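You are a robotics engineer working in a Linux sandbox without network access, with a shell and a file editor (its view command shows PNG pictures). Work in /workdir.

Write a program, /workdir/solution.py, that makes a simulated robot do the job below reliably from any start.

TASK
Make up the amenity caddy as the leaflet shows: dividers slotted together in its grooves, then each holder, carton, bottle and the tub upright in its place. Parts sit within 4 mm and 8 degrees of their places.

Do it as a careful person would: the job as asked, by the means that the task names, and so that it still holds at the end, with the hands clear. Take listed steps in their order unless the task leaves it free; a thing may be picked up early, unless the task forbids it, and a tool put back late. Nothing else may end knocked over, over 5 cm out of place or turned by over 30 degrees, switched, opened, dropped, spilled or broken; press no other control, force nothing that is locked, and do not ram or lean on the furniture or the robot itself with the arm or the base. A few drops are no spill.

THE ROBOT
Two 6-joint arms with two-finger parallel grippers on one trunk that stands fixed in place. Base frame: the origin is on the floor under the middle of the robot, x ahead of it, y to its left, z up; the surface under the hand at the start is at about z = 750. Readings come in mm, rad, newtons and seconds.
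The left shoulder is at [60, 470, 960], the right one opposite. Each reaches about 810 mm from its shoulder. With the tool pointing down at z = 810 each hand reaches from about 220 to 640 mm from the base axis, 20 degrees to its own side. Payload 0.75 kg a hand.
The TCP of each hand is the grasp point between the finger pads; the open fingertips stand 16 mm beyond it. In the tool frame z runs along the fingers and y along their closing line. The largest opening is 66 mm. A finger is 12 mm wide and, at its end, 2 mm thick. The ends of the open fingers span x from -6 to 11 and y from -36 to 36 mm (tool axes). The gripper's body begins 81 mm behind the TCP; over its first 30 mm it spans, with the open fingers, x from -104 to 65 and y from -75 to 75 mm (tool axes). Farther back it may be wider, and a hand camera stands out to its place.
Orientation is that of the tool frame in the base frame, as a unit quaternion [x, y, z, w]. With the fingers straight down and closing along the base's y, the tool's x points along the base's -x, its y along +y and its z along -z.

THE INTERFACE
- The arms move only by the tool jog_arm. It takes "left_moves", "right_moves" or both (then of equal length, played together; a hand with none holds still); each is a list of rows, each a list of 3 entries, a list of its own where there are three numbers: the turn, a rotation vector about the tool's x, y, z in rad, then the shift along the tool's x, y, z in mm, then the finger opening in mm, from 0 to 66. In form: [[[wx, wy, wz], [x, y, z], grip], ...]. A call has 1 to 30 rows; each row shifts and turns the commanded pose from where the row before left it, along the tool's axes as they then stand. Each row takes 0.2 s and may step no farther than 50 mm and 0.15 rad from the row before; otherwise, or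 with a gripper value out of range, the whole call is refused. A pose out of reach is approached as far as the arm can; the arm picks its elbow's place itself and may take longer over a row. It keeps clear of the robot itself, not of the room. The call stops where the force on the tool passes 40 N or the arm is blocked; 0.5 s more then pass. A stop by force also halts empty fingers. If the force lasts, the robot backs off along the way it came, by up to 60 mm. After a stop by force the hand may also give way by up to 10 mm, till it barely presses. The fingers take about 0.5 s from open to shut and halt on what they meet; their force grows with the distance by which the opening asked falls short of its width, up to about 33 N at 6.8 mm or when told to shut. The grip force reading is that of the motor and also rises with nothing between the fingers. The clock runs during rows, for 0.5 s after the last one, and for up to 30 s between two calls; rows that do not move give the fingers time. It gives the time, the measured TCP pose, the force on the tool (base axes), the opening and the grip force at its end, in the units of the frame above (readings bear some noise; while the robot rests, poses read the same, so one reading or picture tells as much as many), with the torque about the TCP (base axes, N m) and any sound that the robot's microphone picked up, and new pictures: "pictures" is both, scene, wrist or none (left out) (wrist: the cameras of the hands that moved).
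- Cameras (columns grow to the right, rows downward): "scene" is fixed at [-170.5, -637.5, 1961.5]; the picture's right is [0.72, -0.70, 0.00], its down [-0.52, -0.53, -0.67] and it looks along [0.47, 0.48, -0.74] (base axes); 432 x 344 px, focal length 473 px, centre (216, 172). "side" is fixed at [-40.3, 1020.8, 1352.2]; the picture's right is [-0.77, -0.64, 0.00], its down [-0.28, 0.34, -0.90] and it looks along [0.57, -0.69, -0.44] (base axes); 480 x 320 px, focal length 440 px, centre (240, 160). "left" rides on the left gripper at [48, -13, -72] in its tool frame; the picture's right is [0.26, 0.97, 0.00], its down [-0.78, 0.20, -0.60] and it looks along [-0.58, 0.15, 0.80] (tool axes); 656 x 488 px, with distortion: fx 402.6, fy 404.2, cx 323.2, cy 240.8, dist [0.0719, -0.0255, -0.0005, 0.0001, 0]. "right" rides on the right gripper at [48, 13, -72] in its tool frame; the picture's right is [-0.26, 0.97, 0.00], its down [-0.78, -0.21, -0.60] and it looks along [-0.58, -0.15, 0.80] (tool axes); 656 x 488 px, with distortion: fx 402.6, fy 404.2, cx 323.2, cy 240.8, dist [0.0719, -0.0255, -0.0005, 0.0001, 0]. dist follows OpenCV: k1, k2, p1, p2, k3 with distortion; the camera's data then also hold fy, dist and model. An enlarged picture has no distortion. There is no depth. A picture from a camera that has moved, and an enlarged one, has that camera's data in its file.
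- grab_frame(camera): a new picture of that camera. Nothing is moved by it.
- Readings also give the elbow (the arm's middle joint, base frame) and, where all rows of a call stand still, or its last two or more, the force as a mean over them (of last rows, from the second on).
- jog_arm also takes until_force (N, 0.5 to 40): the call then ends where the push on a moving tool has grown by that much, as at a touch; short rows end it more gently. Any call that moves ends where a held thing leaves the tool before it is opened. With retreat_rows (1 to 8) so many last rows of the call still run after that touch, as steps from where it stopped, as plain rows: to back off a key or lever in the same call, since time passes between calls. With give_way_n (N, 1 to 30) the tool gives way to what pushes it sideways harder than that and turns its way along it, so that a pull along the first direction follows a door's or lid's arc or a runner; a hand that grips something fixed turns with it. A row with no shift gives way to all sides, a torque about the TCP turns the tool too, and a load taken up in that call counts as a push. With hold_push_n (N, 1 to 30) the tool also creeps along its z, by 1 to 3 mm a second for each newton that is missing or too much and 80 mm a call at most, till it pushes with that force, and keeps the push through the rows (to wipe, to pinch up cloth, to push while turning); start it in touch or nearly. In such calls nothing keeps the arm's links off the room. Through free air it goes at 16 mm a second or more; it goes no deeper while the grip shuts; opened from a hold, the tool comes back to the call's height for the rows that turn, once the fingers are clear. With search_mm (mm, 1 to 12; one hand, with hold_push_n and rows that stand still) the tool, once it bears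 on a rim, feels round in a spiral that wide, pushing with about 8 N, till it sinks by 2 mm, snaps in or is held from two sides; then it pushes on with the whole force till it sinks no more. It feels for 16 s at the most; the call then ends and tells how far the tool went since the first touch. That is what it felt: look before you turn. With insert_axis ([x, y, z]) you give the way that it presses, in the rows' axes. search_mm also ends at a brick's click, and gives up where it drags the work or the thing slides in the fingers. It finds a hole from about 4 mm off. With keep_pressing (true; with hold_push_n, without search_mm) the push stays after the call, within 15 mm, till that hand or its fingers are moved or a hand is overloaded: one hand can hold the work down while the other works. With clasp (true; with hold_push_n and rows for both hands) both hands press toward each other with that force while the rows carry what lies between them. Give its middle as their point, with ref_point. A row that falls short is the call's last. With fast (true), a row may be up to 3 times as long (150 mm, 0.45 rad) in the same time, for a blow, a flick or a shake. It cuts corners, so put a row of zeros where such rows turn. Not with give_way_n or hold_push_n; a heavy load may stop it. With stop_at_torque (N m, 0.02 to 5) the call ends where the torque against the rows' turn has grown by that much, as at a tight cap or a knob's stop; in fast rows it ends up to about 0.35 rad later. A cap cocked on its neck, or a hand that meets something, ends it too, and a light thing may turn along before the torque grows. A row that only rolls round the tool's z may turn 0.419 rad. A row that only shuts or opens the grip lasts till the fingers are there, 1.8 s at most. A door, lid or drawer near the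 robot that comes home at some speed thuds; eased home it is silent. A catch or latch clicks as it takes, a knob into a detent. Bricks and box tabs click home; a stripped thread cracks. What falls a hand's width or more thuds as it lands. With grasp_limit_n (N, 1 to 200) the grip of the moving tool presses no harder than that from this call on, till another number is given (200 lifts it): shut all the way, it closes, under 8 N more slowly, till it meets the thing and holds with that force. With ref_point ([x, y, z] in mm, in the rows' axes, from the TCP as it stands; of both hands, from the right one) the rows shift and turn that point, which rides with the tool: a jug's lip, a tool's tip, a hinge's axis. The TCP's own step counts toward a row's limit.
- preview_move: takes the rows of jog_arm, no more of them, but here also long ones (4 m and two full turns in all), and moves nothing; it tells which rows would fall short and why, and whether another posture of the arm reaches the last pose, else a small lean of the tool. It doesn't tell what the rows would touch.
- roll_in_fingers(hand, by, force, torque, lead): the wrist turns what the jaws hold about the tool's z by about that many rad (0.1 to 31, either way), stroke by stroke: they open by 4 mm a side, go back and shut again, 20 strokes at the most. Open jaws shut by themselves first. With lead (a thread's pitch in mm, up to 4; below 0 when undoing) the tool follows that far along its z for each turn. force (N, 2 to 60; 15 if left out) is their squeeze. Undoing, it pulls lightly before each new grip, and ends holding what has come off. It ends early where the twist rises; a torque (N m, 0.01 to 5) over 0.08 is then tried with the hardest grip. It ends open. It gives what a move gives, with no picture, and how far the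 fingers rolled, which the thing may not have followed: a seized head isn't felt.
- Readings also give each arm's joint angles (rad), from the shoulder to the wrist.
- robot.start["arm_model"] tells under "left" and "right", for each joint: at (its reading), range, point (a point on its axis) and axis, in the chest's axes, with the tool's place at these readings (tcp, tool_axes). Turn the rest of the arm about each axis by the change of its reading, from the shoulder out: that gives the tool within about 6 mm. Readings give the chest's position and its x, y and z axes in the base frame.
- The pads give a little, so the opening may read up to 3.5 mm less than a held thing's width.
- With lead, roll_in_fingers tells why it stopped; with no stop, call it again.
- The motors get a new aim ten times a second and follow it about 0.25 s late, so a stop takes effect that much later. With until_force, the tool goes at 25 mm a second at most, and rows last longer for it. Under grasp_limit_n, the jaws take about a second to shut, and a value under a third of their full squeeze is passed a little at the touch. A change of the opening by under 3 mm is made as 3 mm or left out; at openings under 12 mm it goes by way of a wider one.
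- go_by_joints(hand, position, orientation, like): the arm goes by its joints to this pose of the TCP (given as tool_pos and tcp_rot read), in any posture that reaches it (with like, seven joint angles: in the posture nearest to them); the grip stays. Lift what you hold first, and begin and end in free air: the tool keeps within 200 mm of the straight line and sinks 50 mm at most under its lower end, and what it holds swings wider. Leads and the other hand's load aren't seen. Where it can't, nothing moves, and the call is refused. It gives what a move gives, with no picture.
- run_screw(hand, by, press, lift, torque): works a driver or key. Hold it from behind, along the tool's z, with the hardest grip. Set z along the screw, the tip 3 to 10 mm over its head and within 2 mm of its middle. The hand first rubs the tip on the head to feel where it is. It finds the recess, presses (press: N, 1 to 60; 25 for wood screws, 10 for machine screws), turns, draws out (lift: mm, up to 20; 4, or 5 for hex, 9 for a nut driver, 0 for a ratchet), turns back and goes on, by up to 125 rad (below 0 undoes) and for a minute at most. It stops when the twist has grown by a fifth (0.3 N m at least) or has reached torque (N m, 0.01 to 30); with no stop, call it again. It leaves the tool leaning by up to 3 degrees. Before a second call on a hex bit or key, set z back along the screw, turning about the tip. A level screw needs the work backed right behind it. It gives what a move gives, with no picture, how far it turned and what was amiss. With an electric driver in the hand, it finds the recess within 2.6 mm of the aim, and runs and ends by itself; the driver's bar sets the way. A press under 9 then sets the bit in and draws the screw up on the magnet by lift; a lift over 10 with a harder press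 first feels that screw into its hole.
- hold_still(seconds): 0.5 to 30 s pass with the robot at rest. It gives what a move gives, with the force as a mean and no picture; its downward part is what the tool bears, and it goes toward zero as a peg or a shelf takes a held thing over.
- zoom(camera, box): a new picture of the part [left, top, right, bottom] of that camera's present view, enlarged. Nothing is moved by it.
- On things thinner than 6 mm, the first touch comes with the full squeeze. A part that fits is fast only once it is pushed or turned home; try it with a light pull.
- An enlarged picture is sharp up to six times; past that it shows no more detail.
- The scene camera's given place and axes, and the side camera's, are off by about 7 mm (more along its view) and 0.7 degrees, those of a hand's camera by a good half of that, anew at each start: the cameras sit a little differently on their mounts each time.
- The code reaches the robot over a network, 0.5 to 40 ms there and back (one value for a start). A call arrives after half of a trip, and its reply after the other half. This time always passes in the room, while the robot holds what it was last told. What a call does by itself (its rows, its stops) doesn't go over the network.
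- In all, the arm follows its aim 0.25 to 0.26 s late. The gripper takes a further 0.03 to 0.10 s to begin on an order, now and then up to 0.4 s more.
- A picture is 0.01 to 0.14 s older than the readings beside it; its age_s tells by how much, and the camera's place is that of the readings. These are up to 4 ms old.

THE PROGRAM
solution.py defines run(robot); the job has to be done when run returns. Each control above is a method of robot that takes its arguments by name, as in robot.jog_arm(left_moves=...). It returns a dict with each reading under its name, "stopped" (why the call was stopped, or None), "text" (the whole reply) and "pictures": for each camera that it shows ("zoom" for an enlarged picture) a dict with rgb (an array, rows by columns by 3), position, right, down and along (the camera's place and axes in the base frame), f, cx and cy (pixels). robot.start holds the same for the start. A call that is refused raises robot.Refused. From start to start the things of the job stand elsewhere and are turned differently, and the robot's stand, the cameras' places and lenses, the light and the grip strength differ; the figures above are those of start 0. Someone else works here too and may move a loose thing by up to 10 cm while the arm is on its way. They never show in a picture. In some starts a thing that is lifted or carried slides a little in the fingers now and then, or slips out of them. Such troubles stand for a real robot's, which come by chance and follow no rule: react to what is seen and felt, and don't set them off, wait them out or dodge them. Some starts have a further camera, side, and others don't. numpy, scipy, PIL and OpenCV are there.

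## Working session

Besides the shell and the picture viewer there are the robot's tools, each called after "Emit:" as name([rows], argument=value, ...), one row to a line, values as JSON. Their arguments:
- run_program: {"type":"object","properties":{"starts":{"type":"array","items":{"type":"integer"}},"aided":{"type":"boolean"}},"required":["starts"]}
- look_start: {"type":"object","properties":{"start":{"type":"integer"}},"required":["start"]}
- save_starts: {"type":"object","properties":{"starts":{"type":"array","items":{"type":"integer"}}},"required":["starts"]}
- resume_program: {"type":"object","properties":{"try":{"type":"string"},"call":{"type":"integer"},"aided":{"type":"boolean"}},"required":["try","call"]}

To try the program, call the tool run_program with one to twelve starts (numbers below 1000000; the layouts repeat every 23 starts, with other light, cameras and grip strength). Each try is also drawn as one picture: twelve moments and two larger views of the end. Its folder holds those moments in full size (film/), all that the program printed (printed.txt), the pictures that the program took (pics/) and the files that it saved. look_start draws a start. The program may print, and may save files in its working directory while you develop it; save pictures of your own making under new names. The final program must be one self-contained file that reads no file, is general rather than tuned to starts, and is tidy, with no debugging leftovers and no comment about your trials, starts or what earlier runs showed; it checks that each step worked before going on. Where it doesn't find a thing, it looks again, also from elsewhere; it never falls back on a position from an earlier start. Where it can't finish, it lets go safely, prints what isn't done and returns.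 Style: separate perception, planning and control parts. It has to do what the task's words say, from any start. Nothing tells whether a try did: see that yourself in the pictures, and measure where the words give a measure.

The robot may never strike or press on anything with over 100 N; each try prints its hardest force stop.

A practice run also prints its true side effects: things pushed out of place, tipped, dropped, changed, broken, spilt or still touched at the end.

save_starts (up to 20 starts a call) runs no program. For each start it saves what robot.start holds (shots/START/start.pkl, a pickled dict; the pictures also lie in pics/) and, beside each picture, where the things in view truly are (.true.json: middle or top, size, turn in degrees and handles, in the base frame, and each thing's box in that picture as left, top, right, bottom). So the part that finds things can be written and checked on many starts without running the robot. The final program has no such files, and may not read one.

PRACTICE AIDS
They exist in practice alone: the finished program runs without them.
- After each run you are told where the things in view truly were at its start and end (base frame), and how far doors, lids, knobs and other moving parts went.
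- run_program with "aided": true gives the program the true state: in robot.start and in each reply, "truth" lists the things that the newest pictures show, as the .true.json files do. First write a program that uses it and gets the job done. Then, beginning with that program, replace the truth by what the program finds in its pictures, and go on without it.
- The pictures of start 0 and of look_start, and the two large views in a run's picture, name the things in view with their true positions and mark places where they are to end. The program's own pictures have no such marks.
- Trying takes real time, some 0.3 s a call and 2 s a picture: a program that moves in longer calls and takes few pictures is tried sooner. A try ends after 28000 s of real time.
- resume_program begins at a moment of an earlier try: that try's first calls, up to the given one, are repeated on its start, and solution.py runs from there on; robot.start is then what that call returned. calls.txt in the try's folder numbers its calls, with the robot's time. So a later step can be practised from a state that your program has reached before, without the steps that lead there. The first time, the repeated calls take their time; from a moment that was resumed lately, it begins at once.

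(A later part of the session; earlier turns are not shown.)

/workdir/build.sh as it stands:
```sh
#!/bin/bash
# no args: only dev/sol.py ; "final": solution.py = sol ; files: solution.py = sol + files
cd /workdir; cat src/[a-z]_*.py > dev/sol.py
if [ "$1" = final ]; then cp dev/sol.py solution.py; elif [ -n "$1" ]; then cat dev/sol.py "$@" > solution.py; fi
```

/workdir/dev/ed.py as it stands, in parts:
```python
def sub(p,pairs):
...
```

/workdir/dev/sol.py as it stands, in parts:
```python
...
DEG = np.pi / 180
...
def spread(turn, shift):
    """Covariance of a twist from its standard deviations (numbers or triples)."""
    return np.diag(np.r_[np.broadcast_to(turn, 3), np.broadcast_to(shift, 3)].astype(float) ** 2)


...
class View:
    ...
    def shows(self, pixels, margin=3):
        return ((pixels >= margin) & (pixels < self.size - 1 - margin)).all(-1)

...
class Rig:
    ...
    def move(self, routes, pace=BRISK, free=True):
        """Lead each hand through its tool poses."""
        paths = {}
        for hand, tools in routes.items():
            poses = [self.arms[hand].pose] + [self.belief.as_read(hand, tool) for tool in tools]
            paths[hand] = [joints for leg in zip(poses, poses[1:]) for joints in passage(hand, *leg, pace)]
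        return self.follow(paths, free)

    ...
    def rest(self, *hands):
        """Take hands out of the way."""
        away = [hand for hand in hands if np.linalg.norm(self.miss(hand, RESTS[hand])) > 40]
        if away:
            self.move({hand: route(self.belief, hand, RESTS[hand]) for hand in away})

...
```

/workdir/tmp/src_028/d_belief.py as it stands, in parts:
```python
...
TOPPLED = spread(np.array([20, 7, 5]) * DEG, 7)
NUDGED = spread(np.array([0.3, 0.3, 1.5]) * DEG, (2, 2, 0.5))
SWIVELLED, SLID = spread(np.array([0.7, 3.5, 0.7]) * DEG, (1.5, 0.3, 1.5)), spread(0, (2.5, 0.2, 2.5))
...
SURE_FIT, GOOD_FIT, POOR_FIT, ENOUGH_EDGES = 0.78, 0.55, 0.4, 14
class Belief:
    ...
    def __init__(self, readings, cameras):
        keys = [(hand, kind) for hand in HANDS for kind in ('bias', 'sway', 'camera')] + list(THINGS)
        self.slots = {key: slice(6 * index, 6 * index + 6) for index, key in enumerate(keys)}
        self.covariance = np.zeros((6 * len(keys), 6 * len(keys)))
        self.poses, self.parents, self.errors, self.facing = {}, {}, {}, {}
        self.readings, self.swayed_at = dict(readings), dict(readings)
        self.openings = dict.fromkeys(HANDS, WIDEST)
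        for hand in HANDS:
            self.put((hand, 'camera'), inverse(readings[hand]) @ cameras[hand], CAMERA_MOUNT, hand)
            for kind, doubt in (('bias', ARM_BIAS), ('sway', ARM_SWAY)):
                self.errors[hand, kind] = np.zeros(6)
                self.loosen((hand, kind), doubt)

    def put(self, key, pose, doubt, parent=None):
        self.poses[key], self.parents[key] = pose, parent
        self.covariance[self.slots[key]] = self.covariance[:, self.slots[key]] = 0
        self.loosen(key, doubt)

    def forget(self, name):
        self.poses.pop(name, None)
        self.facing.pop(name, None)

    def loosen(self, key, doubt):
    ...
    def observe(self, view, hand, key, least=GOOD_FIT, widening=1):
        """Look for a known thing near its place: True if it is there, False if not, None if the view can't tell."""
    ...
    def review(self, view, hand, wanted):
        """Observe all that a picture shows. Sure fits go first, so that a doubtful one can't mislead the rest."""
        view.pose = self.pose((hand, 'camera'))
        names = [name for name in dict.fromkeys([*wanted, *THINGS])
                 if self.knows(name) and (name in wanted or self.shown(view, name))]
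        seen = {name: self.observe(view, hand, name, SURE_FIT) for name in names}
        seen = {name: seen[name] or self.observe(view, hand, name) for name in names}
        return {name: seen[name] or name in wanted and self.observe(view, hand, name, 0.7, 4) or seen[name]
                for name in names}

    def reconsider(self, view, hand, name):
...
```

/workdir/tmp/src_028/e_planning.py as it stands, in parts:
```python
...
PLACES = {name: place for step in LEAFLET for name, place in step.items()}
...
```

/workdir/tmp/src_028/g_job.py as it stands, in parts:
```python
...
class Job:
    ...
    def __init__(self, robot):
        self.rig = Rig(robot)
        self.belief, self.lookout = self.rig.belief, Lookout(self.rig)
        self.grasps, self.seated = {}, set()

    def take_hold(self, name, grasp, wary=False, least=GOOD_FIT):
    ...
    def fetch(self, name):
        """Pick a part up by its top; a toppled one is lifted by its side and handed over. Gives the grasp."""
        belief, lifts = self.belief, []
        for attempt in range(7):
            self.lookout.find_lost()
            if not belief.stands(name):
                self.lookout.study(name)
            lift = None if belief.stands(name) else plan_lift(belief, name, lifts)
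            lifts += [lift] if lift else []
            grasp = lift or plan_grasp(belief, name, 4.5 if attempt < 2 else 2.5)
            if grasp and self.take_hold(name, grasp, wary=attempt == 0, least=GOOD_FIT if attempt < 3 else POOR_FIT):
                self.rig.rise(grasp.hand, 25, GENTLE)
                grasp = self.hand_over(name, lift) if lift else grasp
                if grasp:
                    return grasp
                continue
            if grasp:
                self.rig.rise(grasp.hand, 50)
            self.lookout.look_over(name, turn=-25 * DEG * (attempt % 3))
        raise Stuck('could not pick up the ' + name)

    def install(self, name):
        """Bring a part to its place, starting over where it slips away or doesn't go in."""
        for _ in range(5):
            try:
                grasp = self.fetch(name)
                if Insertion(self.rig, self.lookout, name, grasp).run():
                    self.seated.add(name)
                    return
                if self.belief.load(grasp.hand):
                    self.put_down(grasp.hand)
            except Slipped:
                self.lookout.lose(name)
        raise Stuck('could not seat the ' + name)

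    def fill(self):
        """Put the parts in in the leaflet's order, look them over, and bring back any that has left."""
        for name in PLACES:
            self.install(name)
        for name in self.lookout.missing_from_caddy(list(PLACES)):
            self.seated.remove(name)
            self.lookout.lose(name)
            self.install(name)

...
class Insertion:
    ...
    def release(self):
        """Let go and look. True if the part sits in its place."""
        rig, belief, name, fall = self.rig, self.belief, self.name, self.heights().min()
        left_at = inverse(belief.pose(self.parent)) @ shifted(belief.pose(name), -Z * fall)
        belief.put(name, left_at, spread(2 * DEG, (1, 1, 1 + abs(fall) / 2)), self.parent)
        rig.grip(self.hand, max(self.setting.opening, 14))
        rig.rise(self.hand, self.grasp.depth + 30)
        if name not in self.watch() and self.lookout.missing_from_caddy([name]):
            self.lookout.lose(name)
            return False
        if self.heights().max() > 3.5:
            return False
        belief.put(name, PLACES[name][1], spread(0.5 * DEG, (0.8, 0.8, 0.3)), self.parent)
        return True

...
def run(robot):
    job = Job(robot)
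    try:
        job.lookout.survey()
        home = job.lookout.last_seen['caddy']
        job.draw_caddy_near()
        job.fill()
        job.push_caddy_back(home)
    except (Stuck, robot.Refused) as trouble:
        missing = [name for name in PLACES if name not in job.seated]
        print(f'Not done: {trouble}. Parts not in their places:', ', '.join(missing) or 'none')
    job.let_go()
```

View /workdir/tmp/a.jpg

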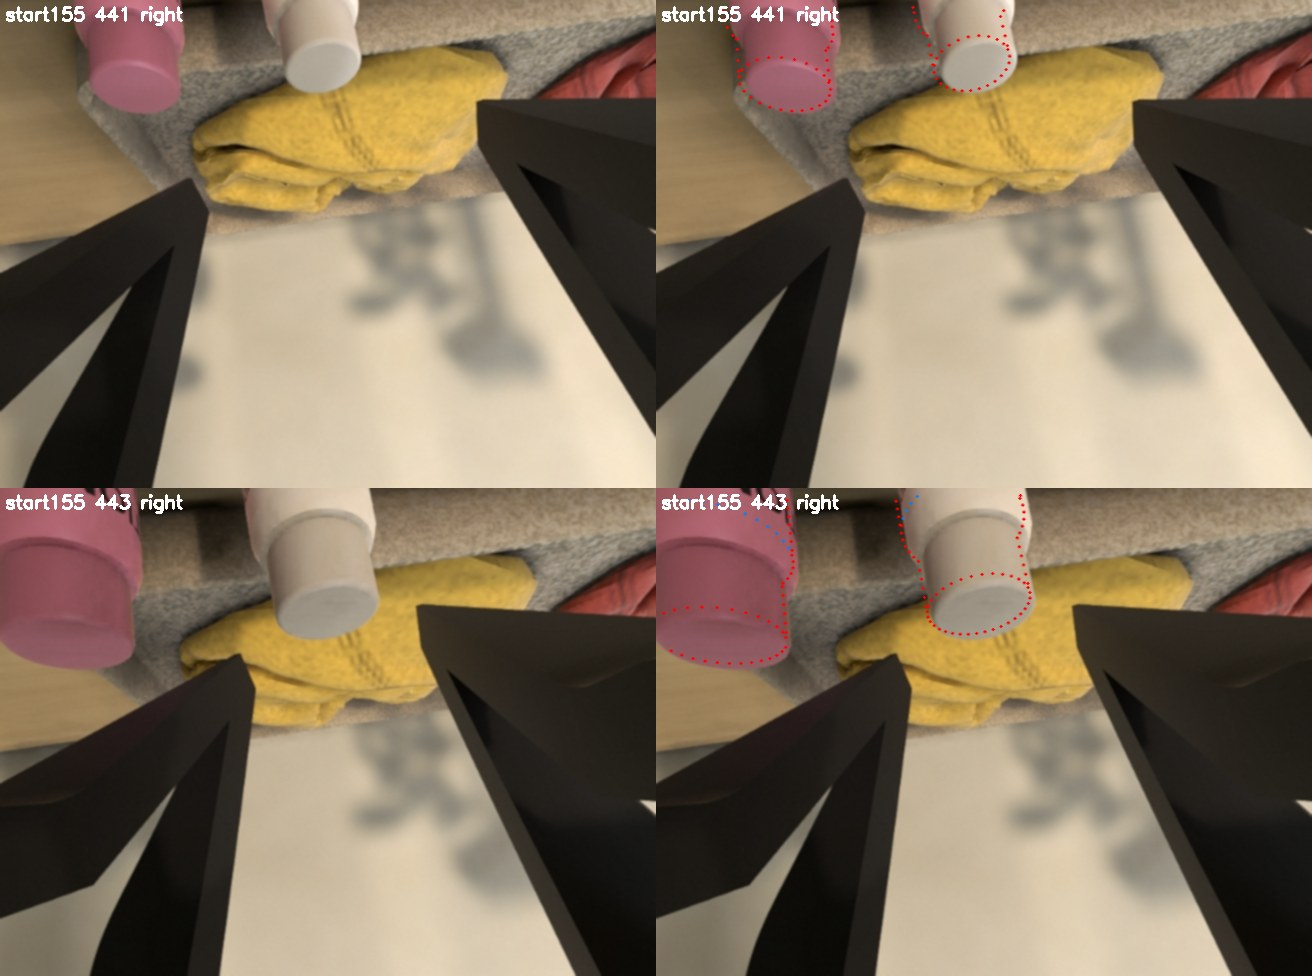

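```bash
cd /workdir && python3 - <<'E'
import sys; sys.path.insert(0,'dev')
from ed import sub
sub('d_belief.py',[
('''        self.poses, self.parents, self.errors, self.facing = {}, {}, {}, {}
''','''        self.poses, self.parents, self.errors, self.facing, self.seated = {}, {}, {}, {}, set()
'''),
('''    def forget(self, name):
        self.poses.pop(name, None)
        self.facing.pop(name, None)
''','''    def seat(self, name, parent, pose):
        self.put(name, pose, SEATED, parent)
        self.seated.add(name)

    def forget(self, name):
        self.poses.pop(name, None)
        self.facing.pop(name, None)
        self.seated.discard(name)
'''),
('''NUDGED = spread(''','''SEATED = spread(0.5 * DEG, (0.8, 0.8, 0.3))
NUDGED = spread('''),
('''        """Observe all that a picture shows. Sure fits go first, so that a doubtful one can't mislead the rest."""
''','''        """Observe all that a picture shows, and search farther for wanted things that are free to move.

        Sure fits go first, so that a doubtful one can't mislead the rest.
        """
'''),
('''        return {name: seen[name] or name in wanted and self.observe(view, hand, name, 0.7, 4) or seen[name]
                for name in names}
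''','''        free = set(wanted) - self.seated
        return {name: seen[name] or name in free and self.observe(view, hand, name, 0.7, 4) or seen[name]
                for name in names}
''')])
sub('g_job.py',[
('''        self.grasps, self.seated = {}, set()
''','''        self.grasps = {}
'''),
('''least=GOOD_FIT if attempt < 3 else POOR_FIT):''','''least=max(GOOD_FIT - attempt / 10, 0.3)):'''),
('''                    self.seated.add(name)
''',''),
('''            self.seated.remove(name)
''',''),
('''        belief.put(name, PLACES[name][1], spread(0.5 * DEG, (0.8, 0.8, 0.3)), self.parent)
''','''        belief.seat(name, *PLACES[name])
'''),
('job.seated','job.belief.seated')])
E
grep -n "seated" src/*.py; awk 'length>120{print FILENAME": "FNR}' src/*.py; diff -r tmp/src_028 src; sed -n 215,441p src/e_planning.py
```

```text
src/d_belief.py:29:        self.poses, self.parents, self.errors, self.facing, self.seated = {}, {}, {}, {}, set()
src/d_belief.py:45:        self.seated.add(name)
src/d_belief.py:50:        self.seated.discard(name)
src/d_belief.py:203:        free = set(wanted) - self.seated
src/g_job.py:474:        missing = [name for name in PLACES if name not in job.belief.seated]
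diff -r tmp/src_028/d_belief.py src/d_belief.py
10a11
> SEATED = spread(0.5 * DEG, (0.8, 0.8, 0.3))
28c29
<         self.poses, self.parents, self.errors, self.facing = {}, {}, {}, {}
---
>         self.poses, self.parents, self.errors, self.facing, self.seated = {}, {}, {}, {}, set()
41a43,46
>     def seat(self, name, parent, pose):
>         self.put(name, pose, SEATED, parent)
>         self.seated.add(name)
> 
44a50
>         self.seated.discard(name)
188c194,197
<         """Observe all that a picture shows. Sure fits go first, so that a doubtful one can't mislead the rest."""
---
>         """Observe all that a picture shows, and search farther for wanted things that are free to move.
> 
>         Sure fits go first, so that a doubtful one can't mislead the rest.
>         """
194c203,204
<         return {name: seen[name] or name in wanted and self.observe(view, hand, name, 0.7, 4) or seen[name]
---
>         free = set(wanted) - self.seated
>         return {name: seen[name] or name in free and self.observe(view, hand, name, 0.7, 4) or seen[name]
diff -r tmp/src_028/g_job.py src/g_job.py
129c129
<         self.grasps, self.seated = {}, set()
---
>         self.grasps = {}
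286c286
<             if grasp and self.take_hold(name, grasp, wary=attempt == 0, least=GOOD_FIT if attempt < 3 else POOR_FIT):
---
>             if grasp and self.take_hold(name, grasp, wary=attempt == 0, least=max(GOOD_FIT - attempt / 10, 0.3)):
303d302
<                     self.seated.add(name)
316d314
<             self.seated.remove(name)
447c445
<         belief.put(name, PLACES[name][1], spread(0.5 * DEG, (0.8, 0.8, 0.3)), self.parent)
---
>         belief.seat(name, *PLACES[name])
476c474
<         missing = [name for name in PLACES if name not in job.seated]
---
>         missing = [name for name in PLACES if name not in job.belief.seated]

def plan_meeting(belief, hand, name, hold):
    """The tool's pose in which a hand holds a toppled part out, nearly upright, for the other; and its cost."""
    taker, top = other_hand(hand), Z * THINGS[name][0].size[2]
    side_behind = spin(Z * -np.arctan2(hold[1, 2], hold[0, 2]))
    best, best_cost = None, np.inf
    for heading, tilt, x, y in itertools.product((30, 50, 70, 90), (25, 35, 45), (330, 390), (0, 80)):
        rotation = spin(-Z * SIDES[hand] * heading * DEG) @ spin(Y * tilt * DEG) @ side_behind
        place = frame(rotation, (x, y * SIDES[hand], TABLE + 180))
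        cost = strain(hand, place @ hold, spare=2) + tilt / 30 + min(
            strain(taker, place @ pinch(top, turn, 0), spare=2) for turn in (0, np.pi))
        if cost < best_cost:
            best, best_cost = place @ hold, cost
    return best, best_cost


def plan_lift(belief, name, tried):
    """A grasp that lifts a toppled part so that it can be handed over, rather not where one was tried. Or None."""
    pose, room = belief.pose(name), Room(belief.bodies(but=[name]))
    best, best_cost = None, np.inf
    holds = side_holds_of(THINGS[name][0], pose)
    for (hold, width, depth, poor), hand, spare in itertools.product(holds, HANDS, (14, 9, 6)):
        opening = min(width + spare, WIDEST)
        clearance = room.clearance(shifted(pose @ hold, 6 * Z), opening)
        cost = (poor + 14 - spare + max(8 - clearance, 0)
                + 10 * sum(np.linalg.norm((hold - old.hold)[:3, 3]) < 8 for old in tried)
                + max(strain(hand, belief.as_read(hand, shifted(pose @ hold, Z * z))) for z in (0, 80)))
        if cost < best_cost and clearance > -1:
            cost += plan_meeting(belief, hand, name, hold)[1]
            if cost < best_cost:
                best, best_cost = Grasp(hand, hold, width, depth, opening, -6), cost
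    return best


def fits_in(belief, hand, tool, opening, name, needed):
    """Whether an arm can take a pose at a thing, with the clearance needed from all the others."""
    return (np.isfinite(strain(hand, belief.as_read(hand, tool), opening, spare=0))
            and Room(belief.bodies(but=[name])).clearance(tool, opening) >= needed)


def plan_parking(belief, hand, name, hold, width):
    """A pose in front of the trays in which a held part can be stood, best with room to fall over. Or None."""
    shape, room = THINGS[name][0], Room(belief.bodies(but=[name]))
    poses = [upright((x, y, TABLE), yaw) for x in (240, 270, 300, 330) for y in range(-440, 441, 40)
             for yaw in np.arange(4) * np.pi / 2]
    poses = [pose for pose in poses if not belief.covers(TRAYS + ['caddy'], pose[:3, 3])]
    for gap in (65, 25):
        roomy = [pose for pose in poses if room.gap_around(shape, pose) > gap]
        cost, index, _ = best_turn(belief, hand, room, roomy, hold, width, 80, 5, 20)
        if np.isfinite(cost):
            return roomy[index]
    return None


def next_stop(belief, places):
    """The caddy's pose, squared up, toward the first of these places that it can slide nearer to. None if to none.

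    A place is x, y and how near is near enough.
    """
    start, room = belief.pose('caddy'), Room([belief.body(name) for name in belief.loose() if name != 'caddy'])
    least = min(room.gap_around(CADDY, start) - 1, 3)
    for x, y, tolerance in places:
        way = twist_between(start, squared(upright((x, y, TABLE), yaw_of(start))))
        stops = [nudged(start, way * share) for share in np.linspace(0, 1, 40)]
        stop = list(itertools.takewhile(lambda pose: room.gap_around(CADDY, pose) > least, stops))[-1]
        if np.linalg.norm((stop - start)[:2, 3]) > tolerance:
            return squared(stop)
    return None


def plan_drawing_near(belief):
    """The caddy's next stop on its way out in front of the trays, and then in between the arms."""
    x, y = belief.pose('caddy')[:2, 3]
    beside = [tray for tray in TRAYS if belief.knows(tray) and abs(y) > 35 and y * belief.pose(tray)[1, 3] < 0]
    fronts = [carry(belief.pose(tray), THINGS[tray][0].corners)[:, 0].min() for tray in beside]
    near = np.clip(min([x] + [front - CADDY_SIZE[1] / 2 - 10 for front in fronts]), 290, 310)
    return next_stop(belief, [(near, y, 8), (near, 0, 35)])


def plan_pushing_back(belief, home):
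    """The caddy's next stop, a short way off, on its way sideways into its lane between the trays and then home."""
    x, y = belief.pose('caddy')[:2, 3]
    aside = [(x, np.clip(home[1], y - SHOVE, y + SHOVE), 20)] if x < 340 else []
    return next_stop(belief, aside + [(min(home[0] - 8, x + SHOVE), home[1], 22)])


def plan_haul(belief, goal):
    """A grasp on the wall that leads when the empty caddy is dragged to a goal. None if there is none."""
    pose, room = belief.pose('caddy'), Room(belief.bodies(but=['caddy']))
    way = (goal[:3, 3] - pose[:3, 3]) @ pose[:3, :3]
    axis, depth, opening = np.abs(way[:2]).argmax(), 22, 32
    tips = np.eye(3)[axis] * np.sign(way[axis]) * (CADDY_SIZE[axis] - CADDY_WALL) / 2 + Z * (CADDY_SIZE[2] - depth)
    best, best_cost = None, np.inf
    for hand, turn, lean in itertools.product(HANDS, (0, np.pi), LEANS):
        hold = pinch(tips, turn + np.pi / 2 * (axis == 0), lean)
        tools = [shifted(place @ hold, Z * z) for place in (pose, goal) for z in (0, 70)]
        cost = (lean / 0.45) ** 2 + max(strain(hand, belief.as_read(hand, tool), opening) for tool in tools)
        if cost < best_cost and min(room.clearance(tool, opening) for tool in tools) > 5:
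            best, best_cost = Grasp(hand, hold, CADDY_WALL, depth, opening), cost
    return best


def plan_shove(belief, goal):
    """A hand, and its tool's pose in the caddy's frame with the open fingertips just short of the trailing wall."""
    pose, room = belief.pose('caddy'), Room(belief.bodies(but=['caddy']))
    way = (goal[:3, 3] - pose[:3, 3]) @ pose[:3, :3]
    axis = np.abs(way[:2]).argmax()
    ahead = np.eye(3)[axis] * np.sign(way[axis])
    best, best_cost = None, np.inf
    for hand, lean in itertools.product(HANDS, np.array([-4, 0, 4, 8, 12, 16, 20, 30, 40]) * DEG):
        reach, depth = 5 + 14 * np.tan(max(21 * DEG - lean, 0)), 14
        tips = Z * (CADDY_SIZE[2] - depth) - ahead * (CADDY_SIZE[axis] / 2 + reach)
        hold = pinch(tips, np.arctan2(ahead[1], ahead[0]), lean)
        tools = [shifted(pose @ hold, pose[:3, :3] @ ahead * -STAND_OFF), goal @ hold]
        clearance = room.clearance(tools[0], WIDEST)
        cost = ((lean - 20 * DEG) / 0.3) ** 2 + max(12 - clearance, 0) + max(
            strain(hand, belief.as_read(hand, shifted(tool, Z * z))) for tool in tools for z in (0, 50))
        if cost < best_cost and clearance > 0:
            best, best_cost = (hand, hold), cost
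    return best


def route(belief, hand, goal):
    """Tool poses that lead straight up, across above everything and straight down to a goal."""
    start, load = belief.pose(hand), belief.load(hand)
    corners = gripper_shape(round(WIDEST)).corners
    width = 70.0
    if load:
        held = carry(belief.poses[load], THINGS[load][0].corners)
        corners, width = np.r_[corners, held], max(width, np.linalg.norm(held[:, :2], axis=1).max() + 25)
    level = Room(belief.bodies(but=[load])).height_along(start[:3, 3], goal[:3, 3], width) + 25
    return [shifted(tool, Z * max(level - carry(tool, corners)[:, 2].min(), 0)) for tool in (start, goal)] + [goal]


def passage(hand, start, goal, pace):
    """Joint angles, row by row, for a straight way that begins and ends gently; pace is in mm a row."""
    first, last = joints_for(hand, start), joints_for(hand, goal)
    length = max(np.linalg.norm(goal[:3, 3] - start[:3, 3]), 180 * np.abs(last - first)[3:].max())
    count = int(1.5 * length / pace) + 1
    path = []
    for share in (1 - np.cos(np.arange(1, count + 1) * np.pi / count)) / 2:
        rotation = tool_at(hand, first + share * (last - first))[:3, :3]
        path.append(joints_for(hand, frame(rotation, start[:3, 3] + share * (goal[:3, 3] - start[:3, 3]))))
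    return path


def swept_balls(hand, tools):
    """Balls that cover an arm on its way through these tool poses."""
    ways = [joints for start, goal in zip(tools, tools[1:]) for joints in passage(hand, start, goal, 90)]
    return np.concatenate([arm_balls(hand, tool) for tool in [tools[0]] + [tool_at(hand, j) for j in ways]])


def viewpoints(belief, hand, target, distances, headings, leans, through):
    """Reachable tool poses, with their strain, whose camera sees the target past this point of the tool."""
    ray = unit(through - CAMERA_PLACES[hand])
    for distance, heading, lean in itertools.product(distances, headings, leans):
        rotation = tool_rotation(heading, lean)
        tool = frame(rotation, target - rotation @ (CAMERA_PLACES[hand] + distance * ray))
        cost = strain(hand, belief.as_read(hand, tool))
        if np.isfinite(cost):
            yield tool, cost


def passes_other_arm(belief, hand, goal):
    other = arm_balls(other_hand(hand), belief.pose(other_hand(hand)))
    return gap_between(swept_balls(hand, [belief.pose(hand)] + route(belief, hand, goal)), other) > 5


def keeps_off_walls(belief, hand, goal):
    """Walls aren't seen, so on its way to a goal and on to its rest an arm stays within the robot's own breadth."""
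    now, ahead = ((np.abs(balls[:, 1]) + balls[:, 3]).max() for balls in (
        arm_balls(hand, belief.pose(hand)), swept_balls(hand, route(belief, hand, goal) + [RESTS[hand]])))
    return ahead < max(HALF_BREADTH, now + 15)


def clear_way(belief, hand, tool, room, busy):
    """Whether a hand can go to this pose without coming near the things, the balls of the other arm or a wall."""
    return (gap_between(arm_balls(hand, tool), busy) > 20 and room.clearance(tool, WIDEST) >= Room.FAR
            and passes_other_arm(belief, hand, tool) and keeps_off_walls(belief, hand, tool))


def plan_overview(belief, hand, target, distance, heading):
    """A pose from which the camera has a spot just beyond its fingertips, about from that side, or None."""
    room, busy = Room(belief.bodies()), arm_balls(other_hand(hand), belief.pose(other_hand(hand)))
    options = [(cost + np.linalg.norm(turn_of(tool[:3, :3] @ tool_rotation(heading, 10 * DEG).T)) * 4, tool)
               for tool, cost in viewpoints(belief, hand, target, [distance], heading + np.arange(-6, 7) * 15 * DEG,
                                            LEANS[:7], np.array([8.0, 0, 16]))]
    options.sort(key=lambda option: option[0])
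    return next((tool for _, tool in options if clear_way(belief, hand, tool, room, busy)), None)


def relative_doubt(view, bodies, veils, pivot):
    """The covariance that one picture leaves between the first two bodies."""
    doubt = np.zeros((6, 6))
    for index in (0, 1):
        edges = trace(view, bodies[index], bodies[:index] + bodies[index + 1:] + veils, pivot)
        information = (edges.slopes.T * edges.weights) @ edges.slopes * edge_weight(edges) / 4
        doubt += np.linalg.inv(information + np.linalg.inv(spread(5 * DEG, 10)))
    return doubt


def plan_watch(belief, views, hand, name, entering, tried):
    """Where, rather than at poses tried, the other hand's camera adds most to this hand's own as its load goes in."""
    watcher, parent, (shape, paint) = other_hand(hand), PLACES[name][0], THINGS[name]
    tool, foot = entering @ inverse(belief.poses[name]), entering[:3, 3]
    bodies = [Body(shape, paint, entering, 0), belief.body(parent)] + belief.bodies(but=[name, parent] + TRAYS)

    def knowledge(who, pose):
        views[who].pose = pose @ belief.poses[who, 'camera']
        veils = [belief.veil(hand, tool), belief.veil(who, pose), PLATFORM]
        return np.linalg.inv(relative_doubt(views[who], bodies, veils, foot))

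    room, own = Room(belief.bodies(but=[name])), knowledge(hand, tool)
    busy = swept_balls(hand, [belief.pose(hand)] + route(belief, hand, tool) + [shifted(tool, -40 * Z)])
    busy = np.r_[busy, np.c_[carry(entering, shape.corners[::3]), np.full(len(shape.corners[::3]), 10)]]
    weights = np.array([20, 20, shape.size[0] / 2 * (shape.period > 0), 1, 1, 0.5]) ** 2

    def blindness(pose):
        doubt = weights @ np.diag(np.linalg.inv(own + knowledge(watcher, pose)))
        return 40 * doubt ** 0.25 + 10 * any(np.linalg.norm((pose - other)[:3, 3]) < 90 for other in tried)

    options = [(cost + blindness(pose), pose)
               for pose, cost in viewpoints(belief, watcher, foot, (210, 260, 320), np.arange(-9, 10) * 20 * DEG,
                                            np.array([10, 30]) * DEG, np.array([6.0, 0, 16]))
               if cost < 3 and gap_between(arm_balls(watcher, pose), busy) > 20]
    options.sort(key=lambda option: option[0])
    return next((pose for _, pose in options if clear_way(belief, watcher, pose, room, busy)), None)
```

```bash
cd /workdir && rm -rf tmp/src_029 && cp -r src tmp/src_029 && ./build.sh dev/log.py && OMP_NUM_THREADS=1 python3 -c "import solution;print('imports')"
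```

```text
imports
```

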